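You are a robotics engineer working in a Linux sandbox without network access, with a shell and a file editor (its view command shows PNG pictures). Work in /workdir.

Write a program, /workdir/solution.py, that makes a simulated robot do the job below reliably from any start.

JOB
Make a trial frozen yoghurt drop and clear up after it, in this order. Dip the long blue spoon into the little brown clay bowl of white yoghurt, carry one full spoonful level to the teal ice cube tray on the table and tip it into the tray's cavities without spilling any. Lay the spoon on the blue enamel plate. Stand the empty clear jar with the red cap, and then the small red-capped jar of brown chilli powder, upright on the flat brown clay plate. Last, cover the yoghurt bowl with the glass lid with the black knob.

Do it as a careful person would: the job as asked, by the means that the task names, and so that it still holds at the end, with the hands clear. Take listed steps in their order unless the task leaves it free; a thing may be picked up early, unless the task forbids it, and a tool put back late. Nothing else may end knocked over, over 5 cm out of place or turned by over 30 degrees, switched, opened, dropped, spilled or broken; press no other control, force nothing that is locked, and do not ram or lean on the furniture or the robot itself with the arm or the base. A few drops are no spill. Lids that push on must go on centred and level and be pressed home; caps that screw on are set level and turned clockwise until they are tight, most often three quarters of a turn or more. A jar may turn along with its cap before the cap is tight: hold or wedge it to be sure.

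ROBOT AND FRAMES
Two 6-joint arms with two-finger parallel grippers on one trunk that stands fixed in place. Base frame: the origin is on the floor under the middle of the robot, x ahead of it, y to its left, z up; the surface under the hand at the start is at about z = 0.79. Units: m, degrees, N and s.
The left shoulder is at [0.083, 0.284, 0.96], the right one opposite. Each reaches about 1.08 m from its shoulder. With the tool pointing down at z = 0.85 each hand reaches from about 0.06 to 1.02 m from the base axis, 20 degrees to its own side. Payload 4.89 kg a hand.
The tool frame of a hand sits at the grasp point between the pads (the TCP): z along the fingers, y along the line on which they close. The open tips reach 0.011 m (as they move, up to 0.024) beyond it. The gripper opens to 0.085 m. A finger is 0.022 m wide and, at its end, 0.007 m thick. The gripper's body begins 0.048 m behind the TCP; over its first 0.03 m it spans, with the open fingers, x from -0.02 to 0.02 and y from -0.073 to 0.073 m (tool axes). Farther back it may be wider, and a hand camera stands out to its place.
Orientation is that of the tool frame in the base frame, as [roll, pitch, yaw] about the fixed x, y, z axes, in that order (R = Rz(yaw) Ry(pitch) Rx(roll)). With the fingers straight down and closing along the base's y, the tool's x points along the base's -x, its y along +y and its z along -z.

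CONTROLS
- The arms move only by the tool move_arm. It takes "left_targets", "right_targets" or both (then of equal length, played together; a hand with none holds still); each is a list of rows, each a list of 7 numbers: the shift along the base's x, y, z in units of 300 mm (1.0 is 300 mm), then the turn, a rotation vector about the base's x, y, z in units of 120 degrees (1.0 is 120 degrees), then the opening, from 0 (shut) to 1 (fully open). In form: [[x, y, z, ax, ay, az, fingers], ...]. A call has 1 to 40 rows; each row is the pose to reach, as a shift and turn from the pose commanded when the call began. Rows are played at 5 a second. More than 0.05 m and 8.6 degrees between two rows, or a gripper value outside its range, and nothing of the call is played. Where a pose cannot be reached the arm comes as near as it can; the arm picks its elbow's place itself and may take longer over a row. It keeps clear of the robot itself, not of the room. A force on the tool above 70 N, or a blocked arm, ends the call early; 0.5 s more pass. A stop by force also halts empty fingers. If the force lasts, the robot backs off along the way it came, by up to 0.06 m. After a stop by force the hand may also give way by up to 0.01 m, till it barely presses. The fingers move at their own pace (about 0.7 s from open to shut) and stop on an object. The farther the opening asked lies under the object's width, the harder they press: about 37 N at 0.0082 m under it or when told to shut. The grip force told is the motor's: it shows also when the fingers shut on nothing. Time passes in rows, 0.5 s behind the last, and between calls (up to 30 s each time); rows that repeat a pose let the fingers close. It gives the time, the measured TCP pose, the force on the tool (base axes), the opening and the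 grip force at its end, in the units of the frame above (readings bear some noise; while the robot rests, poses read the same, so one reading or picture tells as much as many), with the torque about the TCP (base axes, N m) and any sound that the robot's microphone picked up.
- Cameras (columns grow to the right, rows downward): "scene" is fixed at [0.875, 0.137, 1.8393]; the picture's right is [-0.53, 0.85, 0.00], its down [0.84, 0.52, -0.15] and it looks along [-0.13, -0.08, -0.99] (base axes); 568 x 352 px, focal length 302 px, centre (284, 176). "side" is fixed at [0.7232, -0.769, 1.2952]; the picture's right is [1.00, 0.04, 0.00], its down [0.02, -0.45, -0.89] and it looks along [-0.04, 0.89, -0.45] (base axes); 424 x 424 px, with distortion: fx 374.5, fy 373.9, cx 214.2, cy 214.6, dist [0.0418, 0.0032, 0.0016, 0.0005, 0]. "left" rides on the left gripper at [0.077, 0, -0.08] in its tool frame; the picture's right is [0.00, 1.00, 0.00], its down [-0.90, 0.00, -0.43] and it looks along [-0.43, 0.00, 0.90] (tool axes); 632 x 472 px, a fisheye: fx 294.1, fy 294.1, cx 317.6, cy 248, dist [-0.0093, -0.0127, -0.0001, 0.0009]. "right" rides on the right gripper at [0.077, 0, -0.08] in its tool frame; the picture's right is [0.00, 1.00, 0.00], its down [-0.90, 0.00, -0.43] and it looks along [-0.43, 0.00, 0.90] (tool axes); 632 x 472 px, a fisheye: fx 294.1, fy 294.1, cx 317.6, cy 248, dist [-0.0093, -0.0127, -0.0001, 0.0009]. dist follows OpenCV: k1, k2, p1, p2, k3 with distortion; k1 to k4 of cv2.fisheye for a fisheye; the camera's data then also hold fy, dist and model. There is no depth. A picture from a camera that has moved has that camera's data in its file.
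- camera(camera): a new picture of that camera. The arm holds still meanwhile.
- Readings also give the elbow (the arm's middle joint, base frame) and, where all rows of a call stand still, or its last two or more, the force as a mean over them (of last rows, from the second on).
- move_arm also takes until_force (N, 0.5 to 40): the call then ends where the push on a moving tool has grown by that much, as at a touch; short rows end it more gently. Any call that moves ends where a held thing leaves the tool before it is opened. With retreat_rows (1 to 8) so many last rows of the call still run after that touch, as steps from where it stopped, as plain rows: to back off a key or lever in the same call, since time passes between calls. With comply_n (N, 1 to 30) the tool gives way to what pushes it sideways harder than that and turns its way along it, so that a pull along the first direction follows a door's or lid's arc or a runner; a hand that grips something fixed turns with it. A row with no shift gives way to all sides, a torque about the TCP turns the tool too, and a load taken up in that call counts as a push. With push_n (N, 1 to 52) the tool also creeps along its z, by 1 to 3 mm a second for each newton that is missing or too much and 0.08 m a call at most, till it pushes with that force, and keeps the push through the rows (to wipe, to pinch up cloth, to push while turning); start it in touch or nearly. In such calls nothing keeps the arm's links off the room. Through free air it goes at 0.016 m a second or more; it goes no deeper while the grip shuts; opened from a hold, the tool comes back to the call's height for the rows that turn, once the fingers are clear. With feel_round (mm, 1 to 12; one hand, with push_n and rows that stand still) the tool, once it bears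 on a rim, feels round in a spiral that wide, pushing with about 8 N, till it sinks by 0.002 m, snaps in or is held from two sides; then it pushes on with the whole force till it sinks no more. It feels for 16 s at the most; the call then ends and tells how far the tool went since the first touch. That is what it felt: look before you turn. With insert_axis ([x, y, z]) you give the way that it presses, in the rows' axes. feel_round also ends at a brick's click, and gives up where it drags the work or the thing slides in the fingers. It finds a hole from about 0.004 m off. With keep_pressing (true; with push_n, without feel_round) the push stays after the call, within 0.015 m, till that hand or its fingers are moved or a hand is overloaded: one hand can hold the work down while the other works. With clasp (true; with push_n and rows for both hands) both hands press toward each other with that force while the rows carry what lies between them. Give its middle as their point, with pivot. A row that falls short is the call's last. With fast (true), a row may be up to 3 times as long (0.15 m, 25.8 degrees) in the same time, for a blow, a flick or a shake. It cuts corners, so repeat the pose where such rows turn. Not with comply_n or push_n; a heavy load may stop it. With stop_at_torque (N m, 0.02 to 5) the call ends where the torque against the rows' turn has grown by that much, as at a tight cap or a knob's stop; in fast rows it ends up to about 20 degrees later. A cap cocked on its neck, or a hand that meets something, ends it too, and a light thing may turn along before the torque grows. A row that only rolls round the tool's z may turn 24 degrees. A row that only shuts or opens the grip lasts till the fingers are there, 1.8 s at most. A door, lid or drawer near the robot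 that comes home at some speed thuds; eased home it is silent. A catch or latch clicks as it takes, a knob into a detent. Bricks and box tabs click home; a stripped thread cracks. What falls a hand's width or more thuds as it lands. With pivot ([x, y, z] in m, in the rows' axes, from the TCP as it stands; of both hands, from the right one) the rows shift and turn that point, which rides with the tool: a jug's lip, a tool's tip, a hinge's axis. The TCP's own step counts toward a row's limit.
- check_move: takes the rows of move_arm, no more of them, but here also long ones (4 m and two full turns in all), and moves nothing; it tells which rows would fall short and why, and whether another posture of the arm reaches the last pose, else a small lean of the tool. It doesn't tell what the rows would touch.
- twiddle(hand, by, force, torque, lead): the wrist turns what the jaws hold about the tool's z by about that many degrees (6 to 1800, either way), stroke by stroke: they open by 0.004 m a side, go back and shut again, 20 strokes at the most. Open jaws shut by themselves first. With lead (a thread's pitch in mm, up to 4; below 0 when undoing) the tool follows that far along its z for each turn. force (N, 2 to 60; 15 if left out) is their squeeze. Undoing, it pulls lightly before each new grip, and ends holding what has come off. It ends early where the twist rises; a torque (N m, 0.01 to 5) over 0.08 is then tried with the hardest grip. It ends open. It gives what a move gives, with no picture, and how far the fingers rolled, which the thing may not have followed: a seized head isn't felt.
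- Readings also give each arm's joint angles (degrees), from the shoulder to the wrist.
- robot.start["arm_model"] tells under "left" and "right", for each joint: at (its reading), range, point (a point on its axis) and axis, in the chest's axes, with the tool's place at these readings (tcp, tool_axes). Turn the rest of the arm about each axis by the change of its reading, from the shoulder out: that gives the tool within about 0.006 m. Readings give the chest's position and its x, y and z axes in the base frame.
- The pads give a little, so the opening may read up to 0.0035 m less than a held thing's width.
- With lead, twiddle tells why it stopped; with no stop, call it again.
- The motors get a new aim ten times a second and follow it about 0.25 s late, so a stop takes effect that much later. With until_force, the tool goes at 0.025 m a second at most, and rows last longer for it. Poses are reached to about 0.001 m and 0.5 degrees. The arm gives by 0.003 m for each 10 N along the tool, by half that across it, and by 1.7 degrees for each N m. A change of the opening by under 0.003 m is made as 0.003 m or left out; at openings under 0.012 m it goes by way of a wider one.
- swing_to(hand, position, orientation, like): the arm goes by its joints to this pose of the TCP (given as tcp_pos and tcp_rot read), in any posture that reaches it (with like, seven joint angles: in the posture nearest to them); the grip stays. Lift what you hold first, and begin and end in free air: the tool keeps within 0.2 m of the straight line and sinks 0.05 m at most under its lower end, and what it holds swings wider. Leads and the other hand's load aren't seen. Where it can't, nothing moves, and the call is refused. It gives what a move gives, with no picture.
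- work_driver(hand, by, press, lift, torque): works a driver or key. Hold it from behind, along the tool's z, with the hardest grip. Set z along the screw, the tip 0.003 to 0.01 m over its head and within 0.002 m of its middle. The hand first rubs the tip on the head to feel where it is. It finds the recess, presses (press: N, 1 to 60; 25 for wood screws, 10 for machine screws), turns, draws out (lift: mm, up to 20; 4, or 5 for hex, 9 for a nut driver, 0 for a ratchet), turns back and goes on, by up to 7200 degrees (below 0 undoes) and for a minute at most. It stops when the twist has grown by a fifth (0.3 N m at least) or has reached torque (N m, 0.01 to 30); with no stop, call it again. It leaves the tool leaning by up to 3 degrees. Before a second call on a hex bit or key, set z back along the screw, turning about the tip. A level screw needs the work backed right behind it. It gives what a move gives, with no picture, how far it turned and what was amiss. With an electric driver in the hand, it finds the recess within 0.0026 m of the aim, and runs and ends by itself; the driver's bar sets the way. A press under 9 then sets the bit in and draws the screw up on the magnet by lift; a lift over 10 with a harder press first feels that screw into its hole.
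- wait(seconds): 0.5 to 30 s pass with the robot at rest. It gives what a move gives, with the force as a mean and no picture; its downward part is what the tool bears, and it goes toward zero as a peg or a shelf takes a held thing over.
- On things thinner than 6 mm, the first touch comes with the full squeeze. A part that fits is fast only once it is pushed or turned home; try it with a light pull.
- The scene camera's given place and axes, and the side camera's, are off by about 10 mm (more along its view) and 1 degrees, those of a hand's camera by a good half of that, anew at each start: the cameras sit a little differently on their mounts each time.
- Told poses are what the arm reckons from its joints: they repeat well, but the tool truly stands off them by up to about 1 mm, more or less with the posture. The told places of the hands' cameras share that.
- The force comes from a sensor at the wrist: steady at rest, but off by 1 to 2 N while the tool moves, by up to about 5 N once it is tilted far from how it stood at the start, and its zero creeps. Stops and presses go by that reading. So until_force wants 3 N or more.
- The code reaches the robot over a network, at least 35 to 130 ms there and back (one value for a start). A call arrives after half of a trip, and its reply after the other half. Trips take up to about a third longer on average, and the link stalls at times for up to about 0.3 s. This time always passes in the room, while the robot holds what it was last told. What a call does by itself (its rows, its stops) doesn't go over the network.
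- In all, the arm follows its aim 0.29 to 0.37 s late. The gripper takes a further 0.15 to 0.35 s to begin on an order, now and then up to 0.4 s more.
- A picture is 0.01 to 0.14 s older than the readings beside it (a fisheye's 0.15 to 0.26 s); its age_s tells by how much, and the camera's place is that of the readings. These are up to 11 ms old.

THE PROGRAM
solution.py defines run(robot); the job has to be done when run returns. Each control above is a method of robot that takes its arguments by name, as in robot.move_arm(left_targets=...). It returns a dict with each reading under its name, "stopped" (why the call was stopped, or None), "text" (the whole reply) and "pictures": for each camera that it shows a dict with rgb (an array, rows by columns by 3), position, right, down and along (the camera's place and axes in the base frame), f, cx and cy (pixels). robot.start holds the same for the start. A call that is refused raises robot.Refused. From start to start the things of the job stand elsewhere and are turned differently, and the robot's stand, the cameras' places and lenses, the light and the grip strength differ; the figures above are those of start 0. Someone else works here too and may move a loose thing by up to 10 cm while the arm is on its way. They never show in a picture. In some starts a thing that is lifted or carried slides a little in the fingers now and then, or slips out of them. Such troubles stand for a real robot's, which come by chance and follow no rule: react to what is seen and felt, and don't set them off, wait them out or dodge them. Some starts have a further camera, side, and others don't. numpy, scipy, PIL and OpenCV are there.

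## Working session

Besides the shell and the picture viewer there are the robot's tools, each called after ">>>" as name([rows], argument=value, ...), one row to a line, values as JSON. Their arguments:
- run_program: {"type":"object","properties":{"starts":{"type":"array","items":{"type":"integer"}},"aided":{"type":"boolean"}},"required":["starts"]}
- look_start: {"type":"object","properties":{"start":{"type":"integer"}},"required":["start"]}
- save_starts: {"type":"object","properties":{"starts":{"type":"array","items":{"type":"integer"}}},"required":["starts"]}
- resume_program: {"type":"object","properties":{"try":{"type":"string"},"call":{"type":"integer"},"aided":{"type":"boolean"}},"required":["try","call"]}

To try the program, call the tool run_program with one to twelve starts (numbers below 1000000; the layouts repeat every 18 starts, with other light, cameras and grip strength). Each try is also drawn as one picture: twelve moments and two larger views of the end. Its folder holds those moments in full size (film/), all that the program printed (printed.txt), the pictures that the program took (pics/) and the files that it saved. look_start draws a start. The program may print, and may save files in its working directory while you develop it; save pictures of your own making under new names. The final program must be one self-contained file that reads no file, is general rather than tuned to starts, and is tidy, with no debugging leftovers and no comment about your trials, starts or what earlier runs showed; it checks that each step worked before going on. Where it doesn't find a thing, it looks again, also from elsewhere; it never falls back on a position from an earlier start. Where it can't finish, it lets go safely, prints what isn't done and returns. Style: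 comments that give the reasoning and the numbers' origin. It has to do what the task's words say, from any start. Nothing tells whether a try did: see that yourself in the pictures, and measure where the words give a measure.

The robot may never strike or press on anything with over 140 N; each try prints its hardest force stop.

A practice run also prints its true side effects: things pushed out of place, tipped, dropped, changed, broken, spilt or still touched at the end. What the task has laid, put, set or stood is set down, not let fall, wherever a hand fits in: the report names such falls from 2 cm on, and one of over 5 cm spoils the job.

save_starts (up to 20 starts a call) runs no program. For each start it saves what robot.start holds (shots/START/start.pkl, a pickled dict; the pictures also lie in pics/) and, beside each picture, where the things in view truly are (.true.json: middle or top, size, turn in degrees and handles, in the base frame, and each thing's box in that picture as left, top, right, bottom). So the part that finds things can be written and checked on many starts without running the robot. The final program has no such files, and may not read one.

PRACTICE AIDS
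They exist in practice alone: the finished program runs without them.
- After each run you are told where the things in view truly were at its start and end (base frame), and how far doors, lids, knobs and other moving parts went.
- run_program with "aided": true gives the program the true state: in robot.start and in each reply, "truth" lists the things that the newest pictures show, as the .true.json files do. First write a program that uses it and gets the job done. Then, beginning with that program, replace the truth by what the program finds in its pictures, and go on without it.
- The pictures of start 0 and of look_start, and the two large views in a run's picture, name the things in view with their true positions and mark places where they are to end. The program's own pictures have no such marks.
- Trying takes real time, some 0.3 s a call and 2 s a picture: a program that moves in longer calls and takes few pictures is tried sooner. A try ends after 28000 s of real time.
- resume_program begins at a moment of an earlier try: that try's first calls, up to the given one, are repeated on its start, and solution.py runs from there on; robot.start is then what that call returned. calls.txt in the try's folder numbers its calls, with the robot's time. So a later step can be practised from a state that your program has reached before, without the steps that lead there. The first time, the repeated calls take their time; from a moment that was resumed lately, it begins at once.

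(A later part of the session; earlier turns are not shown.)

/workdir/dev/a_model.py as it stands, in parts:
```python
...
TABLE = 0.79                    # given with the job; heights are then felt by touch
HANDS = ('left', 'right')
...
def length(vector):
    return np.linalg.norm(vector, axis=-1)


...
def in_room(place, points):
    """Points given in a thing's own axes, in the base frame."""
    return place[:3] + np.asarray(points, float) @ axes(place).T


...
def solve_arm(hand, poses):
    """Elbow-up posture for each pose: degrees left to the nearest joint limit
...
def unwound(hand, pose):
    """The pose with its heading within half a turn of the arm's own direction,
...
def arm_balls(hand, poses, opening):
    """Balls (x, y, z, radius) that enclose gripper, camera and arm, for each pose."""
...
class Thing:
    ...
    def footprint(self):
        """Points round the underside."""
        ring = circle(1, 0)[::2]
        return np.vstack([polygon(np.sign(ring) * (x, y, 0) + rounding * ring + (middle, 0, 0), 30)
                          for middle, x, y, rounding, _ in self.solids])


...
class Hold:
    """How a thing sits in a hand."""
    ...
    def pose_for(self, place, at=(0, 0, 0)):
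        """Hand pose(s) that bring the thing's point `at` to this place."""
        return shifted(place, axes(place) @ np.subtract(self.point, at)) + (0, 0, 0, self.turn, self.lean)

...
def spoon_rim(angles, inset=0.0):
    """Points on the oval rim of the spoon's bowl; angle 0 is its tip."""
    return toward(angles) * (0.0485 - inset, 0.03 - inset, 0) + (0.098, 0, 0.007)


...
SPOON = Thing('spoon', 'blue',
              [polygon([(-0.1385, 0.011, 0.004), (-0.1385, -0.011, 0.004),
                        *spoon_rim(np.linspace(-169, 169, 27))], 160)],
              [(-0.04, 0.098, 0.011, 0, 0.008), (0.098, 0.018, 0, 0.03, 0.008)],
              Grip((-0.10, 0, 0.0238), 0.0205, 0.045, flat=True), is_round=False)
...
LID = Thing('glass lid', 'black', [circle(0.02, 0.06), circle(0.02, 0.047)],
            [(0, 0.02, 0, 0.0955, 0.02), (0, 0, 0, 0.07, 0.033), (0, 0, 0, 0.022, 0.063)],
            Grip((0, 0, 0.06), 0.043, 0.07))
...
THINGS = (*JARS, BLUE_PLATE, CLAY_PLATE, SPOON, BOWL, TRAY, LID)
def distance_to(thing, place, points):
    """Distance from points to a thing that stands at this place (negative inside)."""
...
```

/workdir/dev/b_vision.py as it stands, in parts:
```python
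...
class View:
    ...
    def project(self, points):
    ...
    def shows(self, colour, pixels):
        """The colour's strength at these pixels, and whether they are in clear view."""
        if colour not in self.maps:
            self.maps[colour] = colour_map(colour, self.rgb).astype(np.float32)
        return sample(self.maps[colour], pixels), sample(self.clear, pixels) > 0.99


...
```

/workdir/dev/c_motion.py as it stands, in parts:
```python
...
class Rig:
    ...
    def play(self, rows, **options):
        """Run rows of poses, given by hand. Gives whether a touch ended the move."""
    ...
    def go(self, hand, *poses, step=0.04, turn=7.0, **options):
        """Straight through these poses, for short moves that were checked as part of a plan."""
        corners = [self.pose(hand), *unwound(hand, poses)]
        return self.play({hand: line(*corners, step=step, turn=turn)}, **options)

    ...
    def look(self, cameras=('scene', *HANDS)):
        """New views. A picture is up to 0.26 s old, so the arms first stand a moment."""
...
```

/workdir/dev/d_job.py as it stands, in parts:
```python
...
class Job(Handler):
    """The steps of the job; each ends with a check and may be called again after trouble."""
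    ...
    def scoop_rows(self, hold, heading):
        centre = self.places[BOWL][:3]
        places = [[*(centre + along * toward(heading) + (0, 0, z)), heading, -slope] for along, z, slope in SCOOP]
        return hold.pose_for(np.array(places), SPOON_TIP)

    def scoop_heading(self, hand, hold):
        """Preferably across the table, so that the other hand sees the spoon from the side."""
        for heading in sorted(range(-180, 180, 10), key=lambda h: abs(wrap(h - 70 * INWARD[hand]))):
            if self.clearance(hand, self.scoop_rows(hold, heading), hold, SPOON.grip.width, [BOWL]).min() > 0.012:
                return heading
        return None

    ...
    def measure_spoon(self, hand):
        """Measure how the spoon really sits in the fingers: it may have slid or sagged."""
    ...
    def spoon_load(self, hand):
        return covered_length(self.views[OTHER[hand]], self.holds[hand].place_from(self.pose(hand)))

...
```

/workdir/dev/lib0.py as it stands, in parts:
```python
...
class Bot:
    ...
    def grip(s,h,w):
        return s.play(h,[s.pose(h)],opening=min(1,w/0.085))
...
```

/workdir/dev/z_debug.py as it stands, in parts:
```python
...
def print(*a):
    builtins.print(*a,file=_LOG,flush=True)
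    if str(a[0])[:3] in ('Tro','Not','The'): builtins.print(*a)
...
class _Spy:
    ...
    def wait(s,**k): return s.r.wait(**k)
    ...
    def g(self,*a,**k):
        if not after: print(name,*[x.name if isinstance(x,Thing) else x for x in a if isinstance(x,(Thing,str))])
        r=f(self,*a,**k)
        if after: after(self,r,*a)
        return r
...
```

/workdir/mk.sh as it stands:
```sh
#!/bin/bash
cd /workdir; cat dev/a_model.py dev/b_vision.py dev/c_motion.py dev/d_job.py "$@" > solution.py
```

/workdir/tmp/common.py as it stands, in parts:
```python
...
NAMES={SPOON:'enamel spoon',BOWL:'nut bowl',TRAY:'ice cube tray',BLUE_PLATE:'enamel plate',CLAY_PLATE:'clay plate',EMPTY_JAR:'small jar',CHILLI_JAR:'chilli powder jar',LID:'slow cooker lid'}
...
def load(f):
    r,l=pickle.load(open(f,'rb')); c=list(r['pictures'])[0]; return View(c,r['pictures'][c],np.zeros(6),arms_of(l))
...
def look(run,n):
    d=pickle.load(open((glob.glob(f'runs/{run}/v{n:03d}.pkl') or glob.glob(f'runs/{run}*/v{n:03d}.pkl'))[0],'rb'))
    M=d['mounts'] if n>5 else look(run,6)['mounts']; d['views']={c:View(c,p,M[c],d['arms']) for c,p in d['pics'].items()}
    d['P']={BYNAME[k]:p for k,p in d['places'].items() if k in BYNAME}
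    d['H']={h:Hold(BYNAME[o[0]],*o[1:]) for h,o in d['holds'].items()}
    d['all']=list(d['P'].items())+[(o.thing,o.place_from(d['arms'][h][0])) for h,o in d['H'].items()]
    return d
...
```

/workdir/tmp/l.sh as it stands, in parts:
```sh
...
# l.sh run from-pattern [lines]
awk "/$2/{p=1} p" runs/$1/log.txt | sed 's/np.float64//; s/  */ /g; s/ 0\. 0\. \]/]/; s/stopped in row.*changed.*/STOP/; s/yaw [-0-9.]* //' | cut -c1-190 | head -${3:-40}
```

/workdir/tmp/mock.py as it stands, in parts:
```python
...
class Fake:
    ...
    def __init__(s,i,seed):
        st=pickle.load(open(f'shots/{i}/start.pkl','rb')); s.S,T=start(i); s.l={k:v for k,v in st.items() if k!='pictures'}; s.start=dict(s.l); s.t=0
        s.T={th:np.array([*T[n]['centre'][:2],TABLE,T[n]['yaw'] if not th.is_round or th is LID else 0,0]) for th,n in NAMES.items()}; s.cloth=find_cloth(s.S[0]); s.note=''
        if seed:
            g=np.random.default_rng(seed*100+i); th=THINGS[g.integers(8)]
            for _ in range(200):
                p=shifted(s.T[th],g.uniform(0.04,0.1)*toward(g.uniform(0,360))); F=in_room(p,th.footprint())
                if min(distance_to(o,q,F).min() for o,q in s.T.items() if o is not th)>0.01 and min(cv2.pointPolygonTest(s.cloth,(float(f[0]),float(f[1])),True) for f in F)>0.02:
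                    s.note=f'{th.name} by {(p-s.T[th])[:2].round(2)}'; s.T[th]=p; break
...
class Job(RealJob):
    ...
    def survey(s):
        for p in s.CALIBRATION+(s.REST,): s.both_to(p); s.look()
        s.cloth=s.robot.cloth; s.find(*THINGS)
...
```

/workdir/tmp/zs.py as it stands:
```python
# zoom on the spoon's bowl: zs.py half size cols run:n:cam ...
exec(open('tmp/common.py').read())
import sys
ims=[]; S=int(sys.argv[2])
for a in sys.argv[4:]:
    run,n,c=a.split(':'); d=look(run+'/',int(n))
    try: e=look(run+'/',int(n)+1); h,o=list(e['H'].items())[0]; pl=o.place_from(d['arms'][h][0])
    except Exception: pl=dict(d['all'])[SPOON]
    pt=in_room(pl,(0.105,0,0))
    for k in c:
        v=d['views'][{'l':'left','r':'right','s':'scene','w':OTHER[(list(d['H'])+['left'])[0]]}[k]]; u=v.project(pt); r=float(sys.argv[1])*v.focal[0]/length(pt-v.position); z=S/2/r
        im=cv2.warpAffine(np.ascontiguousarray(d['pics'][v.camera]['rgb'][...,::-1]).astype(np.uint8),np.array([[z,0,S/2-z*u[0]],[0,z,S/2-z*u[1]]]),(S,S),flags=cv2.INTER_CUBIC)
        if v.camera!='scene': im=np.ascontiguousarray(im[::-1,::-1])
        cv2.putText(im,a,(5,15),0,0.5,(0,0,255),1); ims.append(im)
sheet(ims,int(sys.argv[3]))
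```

View /workdir/tmp/m.png

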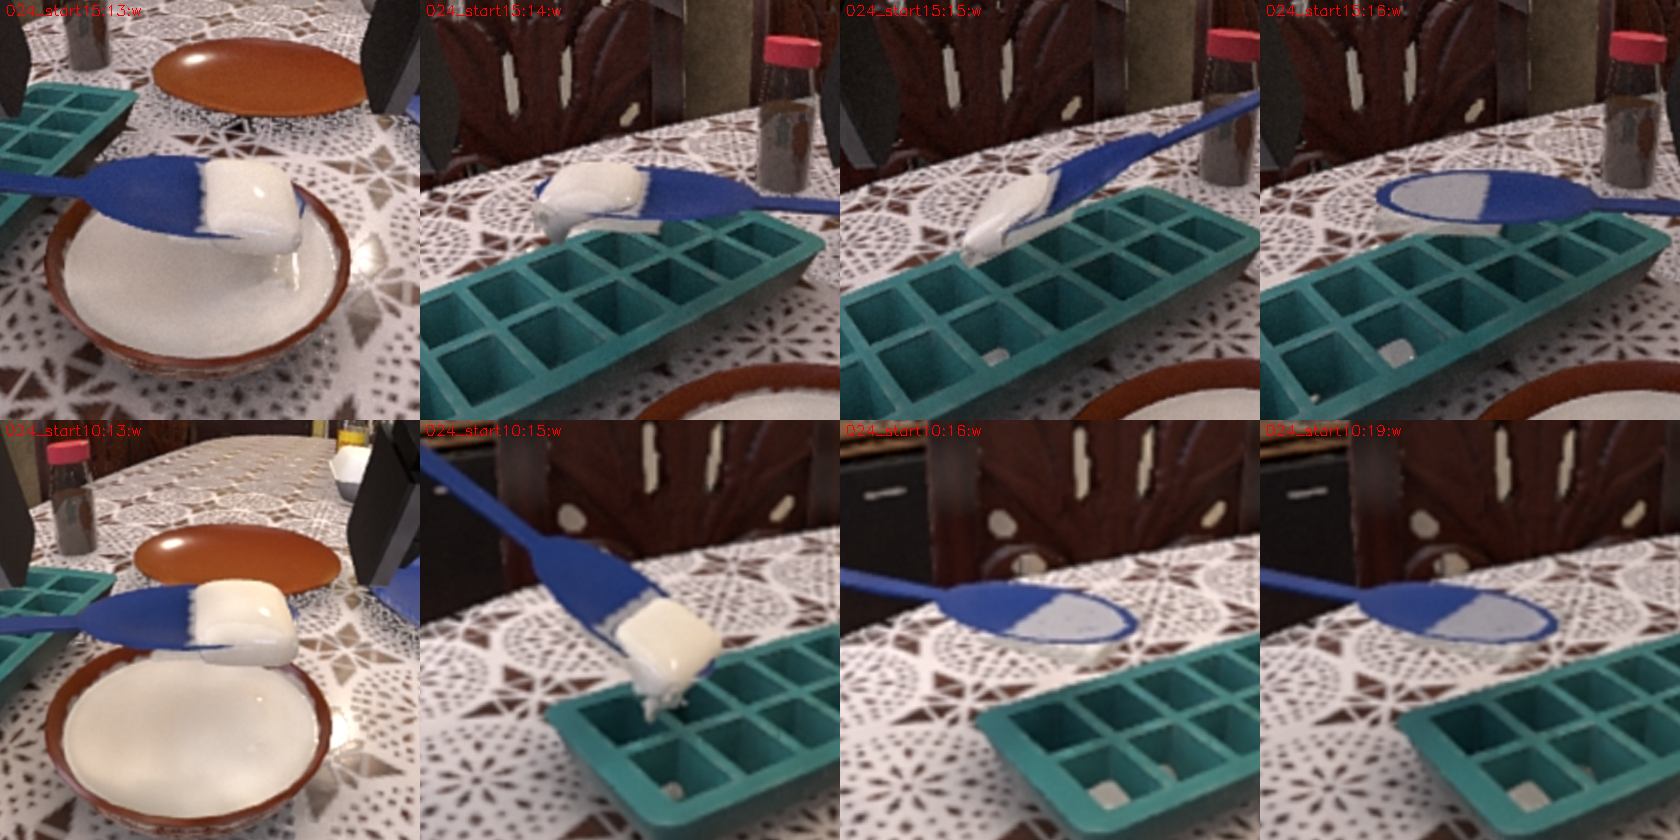

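```bash
cd /workdir; python tmp/zs.py 0.11 380 5 $(for s in 8 9 10 11 12 13 15 16 17; do n=$(python tmp/s.py 024_start$s | grep -o '[0-9]*:NOTE' | cut -d: -f1); echo 024_start$s:$n:w; done); cp tmp/m.png tmp/m1.png; python tmp/zs.py 0.06 300 6 $(for k in 13 14; do for s in 8 9 11 12 13 16; do echo 024_start$s:$k:w; done; done)
```

```text
(no output)
```

View /workdir/tmp/m1.png

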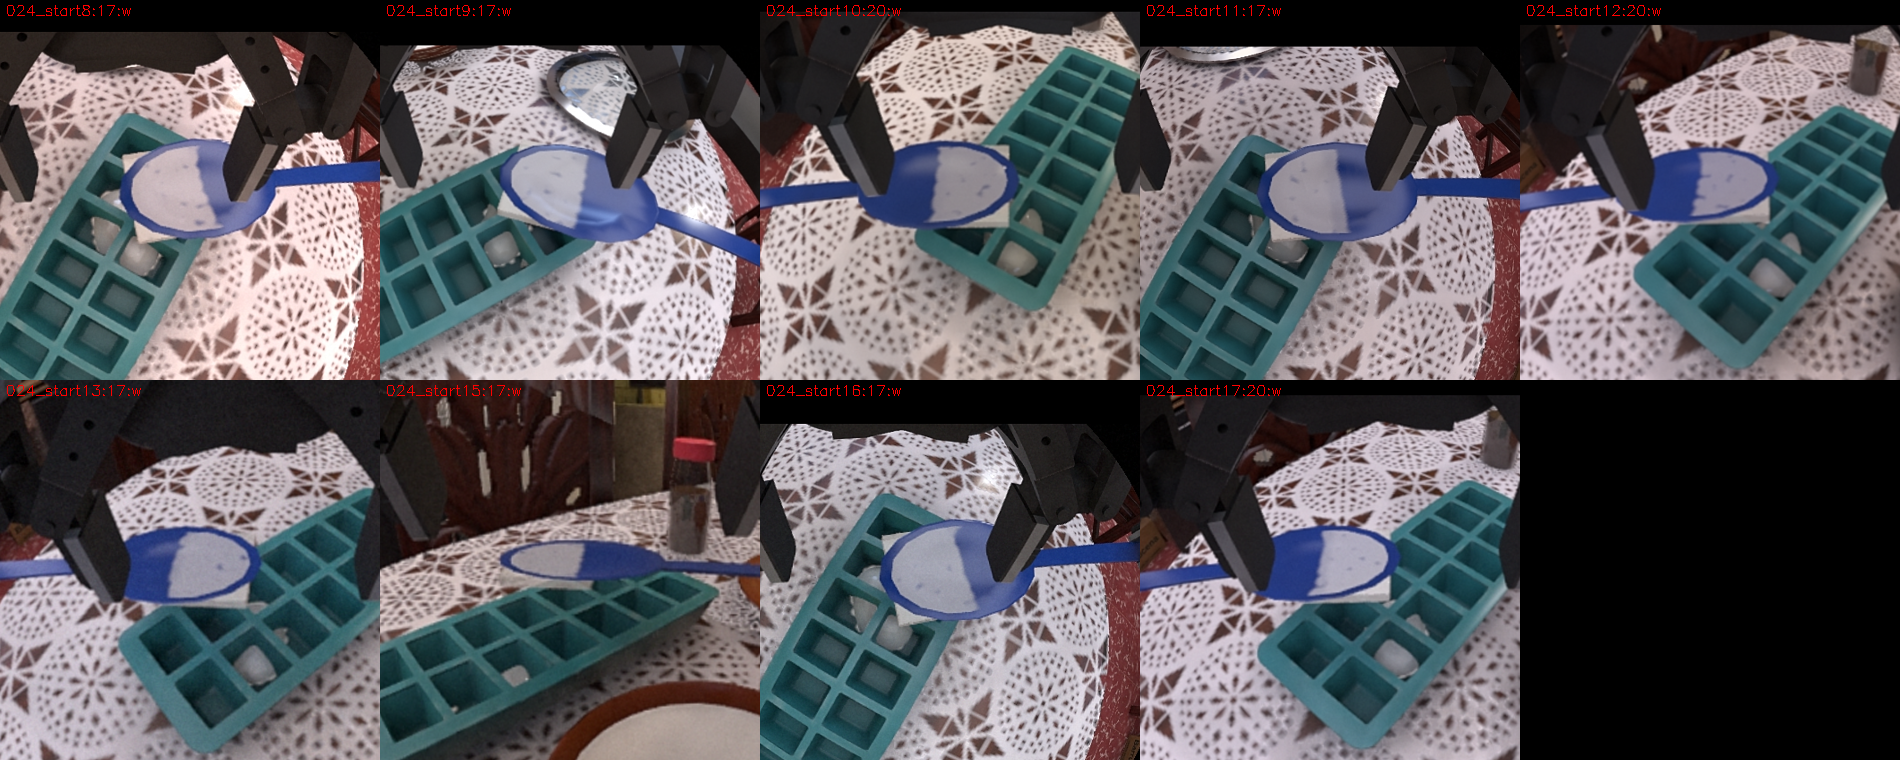

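View /workdir/tmp/m.png

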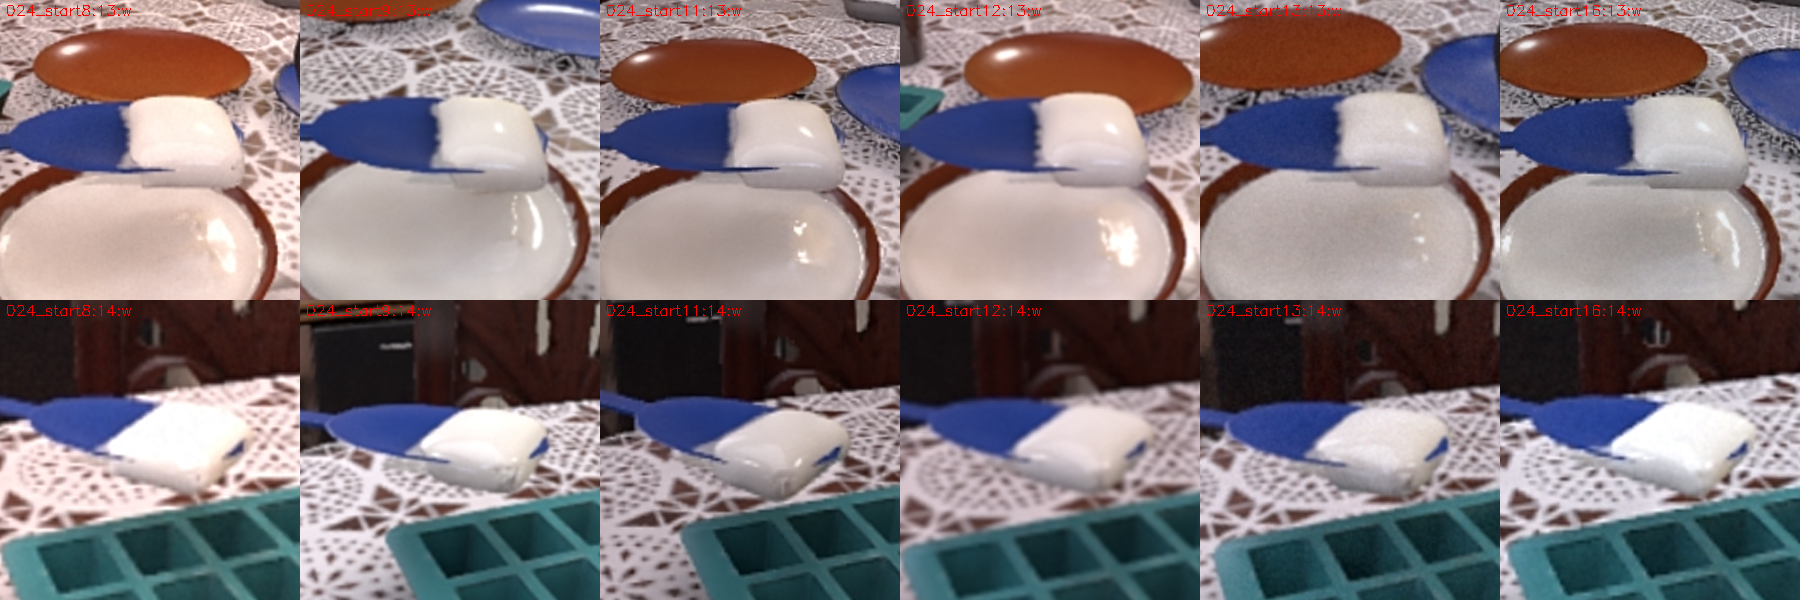

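```bash
cd /workdir; cat > tmp/res.py <<'E'
# res.py RUN n : writes dev/z_res.py restoring the Job state after look n (state as at look n+1), prints the call to resume from
import pickle,sys,re,numpy as np
run,n=sys.argv[1],int(sys.argv[2]); d=pickle.load(open(f'runs/{run}/v{n:03d}.pkl','rb'))
L=lambda a:np.asarray(a,float).tolist()
open('dev/z_res.py','w').write(f'''
def restored(robot):
    j=Job(_Spy(robot)); B={{t.name:t for t in THINGS}}
    j.mounts={{k:np.array(v) for k,v in { {k:L(v) for k,v in d['mounts'].items()} }.items()}}
    j.cloth=np.array({L(d['cloth'])},np.float32)
    j.places={{B[k]:np.array(v) for k,v in { {k:L(v) for k,v in d['places'].items()} }.items()}}
    j.holds={{h:Hold(B[o[0]],*o[1:]) for h,o in { {h:(o[0],L(o[1]),float(o[2]),float(o[3])) for h,o in d['holds'].items()} }.items()}}
    for h in j.holds: j.opening[h]=0
    j.reading=robot.wait(seconds=0.5)
    return j
''')
print(d['time'])
E
python tmp/res.py 024_start8 12; sed -n 52,64p runs/024_start8/calls.txt | cut -c1-120
cat > dev/x1.py <<'E'
def run(robot):
    j=restored(robot); h='left'; hd=j.scoop_heading(h,j.holds[h]); rows=j.scoop_rows(j.holds[h],hd)
    j.play({h:rows},fast=True); j.look(['right'])
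    lev=rows[-1]
    for lean,w in ((14,2),(22,2),(-9,8),(-16,5)):
        p=lev+(0,0,0.24*np.sin(np.radians(max(-lean,0))),0,lean)
        j.go(h,p,turn=4); j.robot.wait(seconds=w)
        if lean>0: j.go(h,lev,turn=4)
        j.look(['right'])
    j.go(h,lev,turn=4); j.look(['right'])
E
./mk.sh dev/z_debug.py dev/z_res.py dev/x1.py
```

```text
77.1
52 74.0 s camera
53 76.0 s move_arm
54 77.1 s wait
55 77.1 s camera
56 77.2 s camera
57 77.3 s camera
58 80.7 s move_arm
59 81.7 s wait
60 81.8 s camera
61 81.9 s camera
62 82.0 s camera
63 85.6 s move_arm
64 88.3 s move_arm
```

>>> resume_program(try="024_start8", call=57, aided=true)

```text
start 8: the program ran to its end; ended at 118 s after 25 calls; force stops 0; side effects: spilled 15 ml or g; spilled 15 ml, and the words allow no drop; enamel spoon is still touched; something was spilt; picture: runs/025_start8/film.png
truly, at the start (base frame, m): enamel spoon middle [0.592, -0.108, 0.793], turned 0.0 degrees; nut bowl middle [0.649, 0.121, 0.811], turned -31.0 degrees; ice cube tray middle [0.67, 0.32, 0.806], turned 0.0 degrees; enamel plate middle [0.92, -0.04, 0.801], turned -90.0 degrees; small jar middle [0.83, -0.24, 0.854], turned -90.0 degrees; clay plate middle [0.92, 0.2, 0.801], turned -90.0 degrees; chilli powder jar middle [0.92, 0.39, 0.844], turned -90.0 degrees; slow cooker lid middle [0.37, 0.179, 0.821], turned 180.0 degrees; small jar cap middle [0.83, -0.24, 0.929], turned -90.0 degrees; chilli powder jar cap middle [0.92, 0.39, 0.909], turned -90.0 degrees
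truly, at the end (base frame, m): enamel spoon middle [0.615, 0.214, 0.875], turned -70.0 degrees; nut bowl middle [0.649, 0.121, 0.811], turned -31.0 degrees; ice cube tray middle [0.67, 0.32, 0.806], turned 0.0 degrees; enamel plate middle [0.92, -0.04, 0.801], turned -90.0 degrees; small jar middle [0.83, -0.24, 0.854], turned -90.0 degrees; clay plate middle [0.92, 0.2, 0.801], turned -90.0 degrees; chilli powder jar middle [0.92, 0.39, 0.844], turned -90.0 degrees; slow cooker lid middle [0.37, 0.179, 0.821], turned 180.0 degrees; chilli powder jar cap middle [0.92, 0.39, 0.909], turned -90.0 degrees; small jar cap middle [0.83, -0.24, 0.929], turned -90.0 degrees
```

```bash
cd /workdir; cat > tmp/t6.py <<'E'
exec(open('tmp/r.py').read())
import re
def cov(view, place, th, lo=-0.002, hi=0.006):
    x = np.arange(-0.03, 0.0401, 0.002); angles = np.degrees(np.arccos(x / 0.0485)); sides = []
    for side in (-1, 1):
        across = np.array([spoon_rim(side * angles, inset) for inset in np.linspace(lo, hi, 9)])
        blue, clear = view.shows('blue', view.project(in_room(place, across)))
        if clear.mean() > 0.9: sides.append(0.002 * (blue.max(0) < th).sum())
    return int(1000*np.mean(sides))
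for run in sorted(glob.glob('runs/024*')):
    n=0; out=[]
    for l in open(run+'/log.txt'):
        if l.startswith(' look'): n=int(l.split()[1])
        if l.startswith('   held'): pl=np.array(re.search(r'\[(.*?)\]',l)[1].split(),float)
        if l.startswith('   load'):
            v=look(run[5:]+'/',n)['views']['right']; out.append((n,[cov(v,pl,t) for t in (0.4,0.15)]+[cov(v,pl,t,-0.004,0.008) for t in (0.4,0.15)]))
    print(run[5:],*out)
E
python tmp/t6.py
```

```text
024_start10 (13, [34, 34, 35, 34]) (14, [38, 36, 38, 36]) (16, [15, 0, 14, 0]) (19, [7, 0, 7, 0])
024_start11 (13, [32, 31, 32, 31]) (14, [34, 33, 34, 33]) (16, [0, 0, 0, 0])
024_start12 (13, [33, 31, 33, 31]) (14, [37, 37, 37, 37]) (16, [10, 0, 11, 0]) (19, [4, 0, 5, 0])
024_start13 (13, [33, 30, 33, 30]) (14, [35, 32, 35, 32]) (16, [0, 0, 0, 0])
024_start14 (13, [57, 50, 42, 37])
024_start15 (13, [30, 30, 31, 30]) (14, [27, 26, 27, 26]) (16, [0, 0, 0, 0])
024_start16 (13, [33, 32, 33, 33]) (14, [38, 36, 38, 36]) (16, [1, 0, 1, 0])
024_start17 (16, [34, 33, 33, 33]) (17, [37, 34, 37, 34]) (19, [3, 0, 3, 0])
024_start8 (13, [36, 34, 36, 35]) (14, [41, 39, 41, 39]) (16, [3, 0, 3, 0])
024_start9 (13, [31, 30, 31, 30]) (14, [34, 31, 35, 31]) (16, [0, 0, 0, 0])
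```

```bash
cd /workdir; python tmp/zs.py 0.07 400 3 $(for k in 1 2 3 4 5 6; do echo 025_start8:$k:w; done)
```

```text
(no output)
```

View /workdir/tmp/m.png

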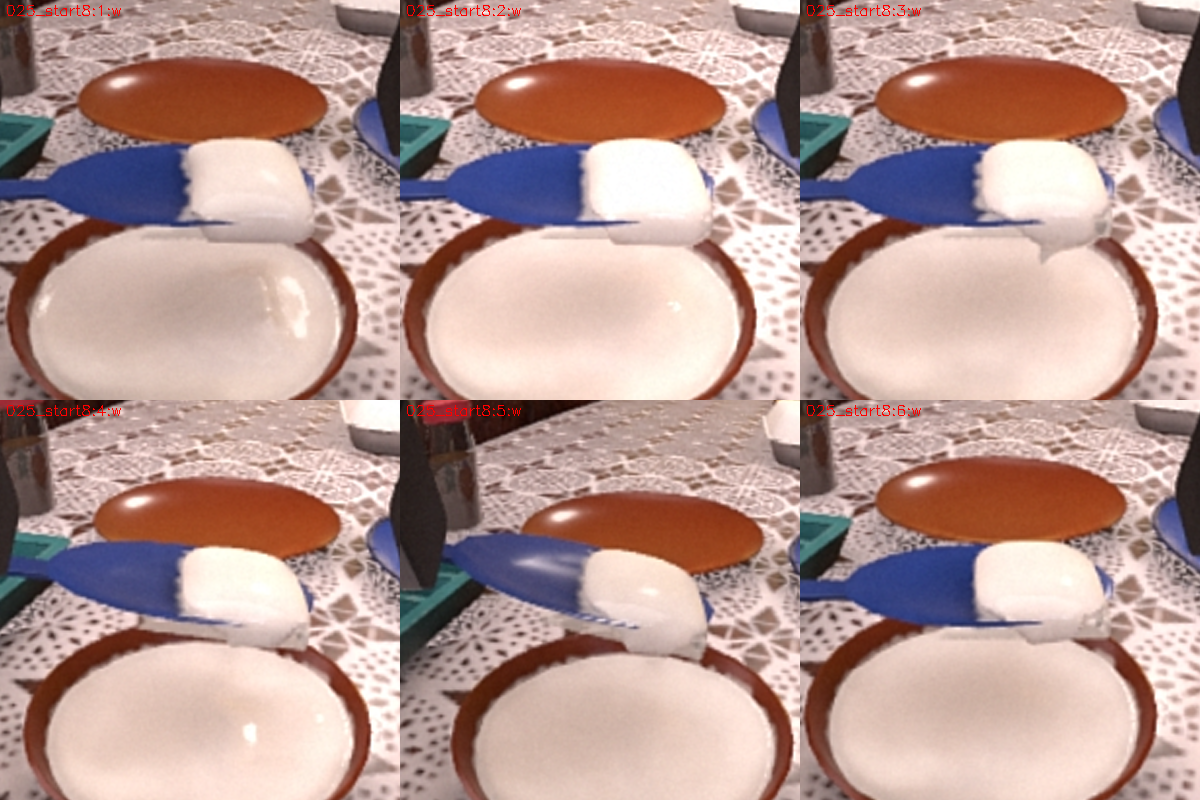

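```bash
cd /workdir; for s in 10 11 12; do grep -A1 '^scoop' runs/024_start$s/log.txt | tail -1 | grep -o 'w .*'; done; python tmp/res.py 024_start15 12; sed -n 54,59p runs/024_start15/calls.txt
cat > dev/x1.py <<'E'
def run(robot):
    global SCOOP
    j=restored(robot); h='left'; hd=j.scoop_heading(h,j.holds[h]); B=SCOOP.copy()
    A=np.vstack([B[:8],[(0.042,0.030,9),(0.042,0.039,5),(0.042,0.049,2),(0.041,0.06,0),(0.04,0.072,0),(0.04,0.083,0)]])
    for S in (B+(0,0.075,0),A,B,A):
        SCOOP=S; rows=j.scoop_rows(j.holds[h],hd); j.go(h,rows[0],step=0.02)
        j.play({h:rows},fast=True); j.look(HANDS); j.measure_spoon(h); j.spoon_load(h)
        j.go(h,j.scoop_rows(j.holds[h],hd)[-1],step=0.02)
    j.look(HANDS)
E
./mk.sh dev/z_debug.py dev/z_res.py dev/x1.py
```

```text
w 0.0184 35.7 
w 0.0187 30.8 
w 0.0183 33.4 
79.6
54 79.6 s wait
55 79.7 s camera
56 79.8 s camera
57 79.9 s camera
58 83.4 s move_arm
59 84.5 s wait
```

>>> resume_program(try="024_start15", call=57, aided=true)

```text
start 15: the program ran to its end; ended at 112 s after 28 calls; force stops 0; side effects: spilled 19 ml or g; spilled 19 ml, and the words allow no drop; enamel spoon is still touched; something was spilt; picture: runs/026_start15/film.png
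truly, at the start (base frame, m): enamel spoon middle [0.546, -0.118, 0.793], turned 2.0 degrees; nut bowl middle [0.689, 0.163, 0.811], turned -173.0 degrees; ice cube tray middle [0.72, 0.32, 0.806], turned 0.0 degrees; enamel plate middle [0.97, -0.04, 0.801], turned -90.0 degrees; small jar middle [0.88, -0.24, 0.854], turned -90.0 degrees; clay plate middle [0.97, 0.2, 0.801], turned -90.0 degrees; chilli powder jar middle [0.97, 0.39, 0.844], turned -90.0 degrees; slow cooker lid middle [0.461, 0.12, 0.821], turned -9.0 degrees; small jar cap middle [0.88, -0.24, 0.929], turned -90.0 degrees
truly, at the end (base frame, m): enamel spoon middle [0.657, 0.254, 0.877], turned -70.0 degrees; nut bowl middle [0.689, 0.163, 0.811], turned -173.0 degrees; ice cube tray middle [0.72, 0.32, 0.806], turned 0.0 degrees; enamel plate middle [0.97, -0.04, 0.801], turned -90.0 degrees; small jar middle [0.88, -0.24, 0.854], turned -90.0 degrees; clay plate middle [0.97, 0.2, 0.801], turned -90.0 degrees; chilli powder jar middle [0.97, 0.39, 0.844], turned -90.0 degrees; slow cooker lid middle [0.461, 0.12, 0.821], turned -9.0 degrees; chilli powder jar cap middle [0.97, 0.39, 0.909], turned -90.0 degrees
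```

```bash
cd /workdir; grep -E "held|load" runs/026_start15/log.txt | sed 's/np.float64//' | cut -c1-80; python tmp/zs.py 0.07 400 4 $(for k in 2 3 4 5; do echo 026_start15:$k:w; done)
```

```text
   held ((-0.09851594908935456), 0, 0.0238) 0.1365146811960303 [  0.6571   0.255
   load 0.0
   held ((-0.0996248774261521), 0, 0.0238) 2.1658732545214217 [  0.6559   0.2559
   load 0.031000000000000003
   held ((-0.10176942695966033), 0, 0.0238) 7.961304171368195 [  0.656    0.2571
   load 0.033
   held ((-0.10176117107006664), 0, 0.0238) 9.314929625073948 [  0.655    0.2564
   load 0.033Traceback (most recent call last):
  File "/workdir/tmp/zs.py", line 6, in <module>
    run,n,c=a.split(':'); d=look(run+'/',int(n))
                            ~~~~^^^^^^^^^^^^^^^^
  File "<string>", line 28, in look
  File "<string>", line 27, in look
IndexError: list index out of range
```

View /workdir/tmp/m.png

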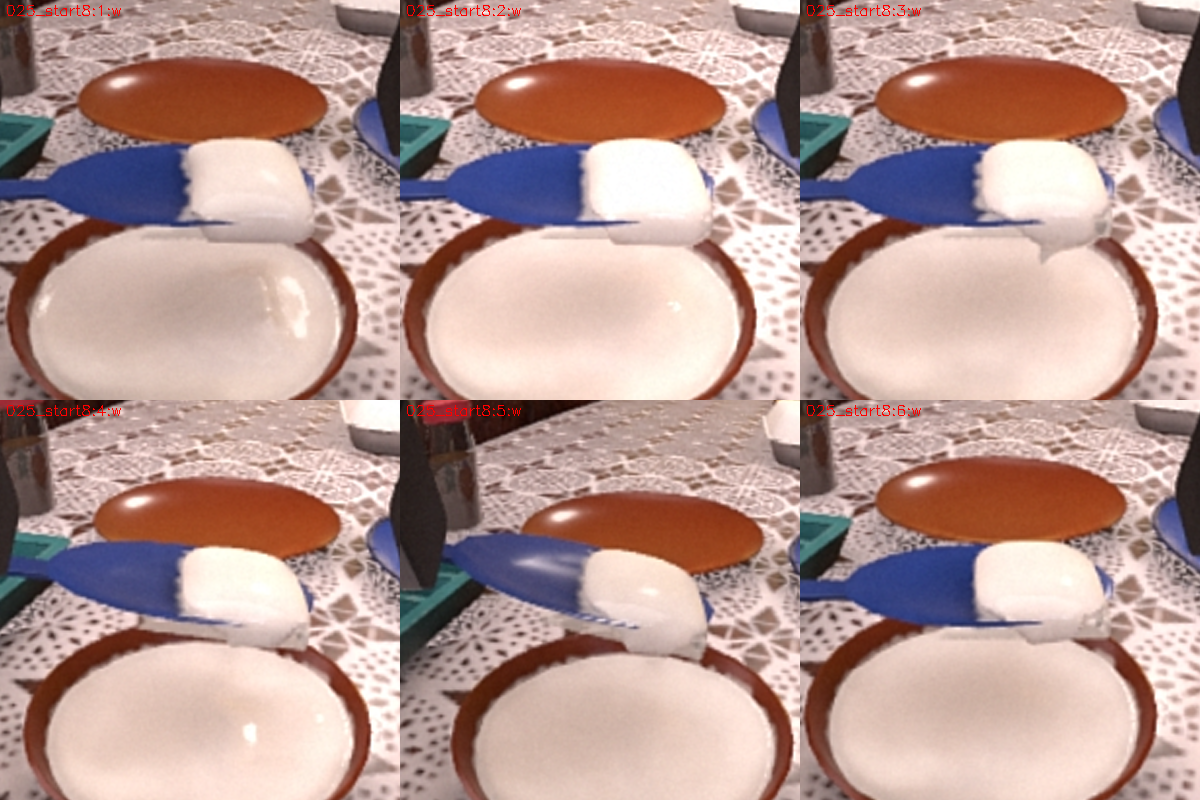

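```bash
cd /workdir; sed -i "s/M=d\['mounts'\] if n>5 else/M=d['mounts'] if d['mounts']['left'].any() else/" tmp/common.py
python - <<'E'
p='tmp/mock.py'; s=open(p).read()
s=s.replace("th=THINGS[g.integers(8)]","th=THINGS[g.integers(8)]; th=th if seed<100 else (SPOON,SPOON,LID)[seed%3]")
open(p,'w').write(s)
E
python tmp/mock.py "[2]" "[10]" v v | head -12 | cut -c1-400; cat > tmp/t6.py <<'E'
import sys; sys.argv=['m','[]','[]']
exec(open('tmp/mock.py').read())
for seed,i in ((10,2),(10,9)):
    r=Fake(i,seed); j=Job(r); j.survey(); p=j.places[SPOON]
    for h in HANDS:
        pose=unwound(h,Hold(SPOON,SPOON.grip.point,0,0).pose_for(p)); b=arm_balls(h,pose,0.045)[0]
        print(h,pose,solve_arm(h,pose)[0],{t.name:(round(float((distance_to(t,q,b[:,:3])-b[:,3]).min()),3),int((distance_to(t,q,b[:,:3])-b[:,3]).argmin())) for t,q in j.places.items() if t is not SPOON and (distance_to(t,q,b[:,:3])-b[:,3]).min()<0.01})
E
python tmp/t6.py
cat > tmp/mv.py <<'E'
# gaps to other things after a true move
exec(open('tmp/common.py').read())
import sys
for run in sorted(sum([glob.glob(f'runs/{a}*') for a in sys.argv[1].split(',')],[])):
    last={}; ph=set()
    for f in sorted(glob.glob(run+'/v*.pkl')):
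        d=pickle.load(open(f,'rb')); held={o[0] for o in d['holds'].values()}
        T={th:np.array([*d['truth'][n]['centre'][:2],TABLE,d['truth'][n]['yaw'],0]) for th,n in NAMES.items() if n in d['truth']}
        for th,p in T.items():
            if th in last and th.name not in held|ph and length(p[:2]-last[th][:2])>0.02:
                print(run[5:],th.name,(p-last[th]).round(3)[[0,1,3]],min((round(float(distance_to(o,q,in_room(p,th.footprint())).min()),3),o.name) for o,q in T.items() if o is not th))
        last=T; ph=held
E
python tmp/mv.py 019,02
```

```text
2 10 enamel plate by [ 0.02 -0.06] NOTE tray []

NOWAY left [[  0.4625   0.4265   0.8918 -60.      -0.    ]
 [  0.525   -0.15     0.8538  90.       0.    ]] [0.0247 0.0252] [ 0.0232 -0.0998] [22.0411 40.7029]
[-0.039 -0.029 -0.026 -0.035 -0.04  -0.039 -0.047 -0.069 -0.083 -0.083 -0.09  -0.085 -0.101 -0.092 -0.096 -0.094 -0.098 -0.076 -0.062 -0.045 -0.049 -0.053] [13. 14. 15. 16. 18. 20. 21. 23. 25. 27. 30. 32. 34. 37. 39. 42. 44. 47. 50. 53. 49. 41.]
Trouble while trying to lay the spoon on the enamel plate: no clear way for the left hand.

NOWAY left [[  0.4625   0.4265   0.8918 -60.      -0.    ]
 [  0.525   -0.15     0.8538  90.       0.    ]] [0.0247 0.0252] [ 0.0247 -0.1004] [22.0411 40.7029]
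[-0.024 -0.029 -0.028 -0.027 -0.023 -0.026 -0.047 -0.068 -0.085 -0.084 -0.091 -0.082 -0.095 -0.088 -0.091 -0.096 -0.102 -0.078 -0.069 -0.073 -0.083 -0.082] [13. 14. 15. 16. 18. 20. 21. 23. 25. 27. 30. 32. 34. 37. 39. 42. 44. 47. 50. 53. 49. 41.]
Trouble while trying to lay the spoon on the enamel plate: no clear way for the left hand.

left [   0.7751   -0.1753    0.8138 -188.        0.    ] [-14.] {'empty jar': (-0.001, 9)}
right [  0.7751  -0.1753   0.8138 172.       0.    ] [7.675] {'empty jar': (-0.001, 9)}
left [  0.67    -0.089    0.8138 -90.       0.    ] [50.8293] {'yoghurt bowl': (-0.001, 6)}
right [  0.67    -0.089    0.8138 -90.       0.    ] [63.6472] {'yoghurt bowl': (-0.001, 6)}
023_start2 glass lid [-0.04  -0.066  1.   ] (0.09, 'yoghurt bowl')
023_start6 glass lid [ 0.055 -0.016  0.   ] (0.116, 'yoghurt bowl')
024_start10 glass lid [ 0.039 -0.091  4.   ] (0.108, 'yoghurt bowl')
024_start11 glass lid [ 0.01  -0.084 -1.   ] (0.108, 'yoghurt bowl')
024_start17 spoon [-0.043  0.079  0.   ] (0.025, 'yoghurt bowl')
024_start8 glass lid [ 0.063 -0.031 -1.   ] (0.034, 'yoghurt bowl')
```

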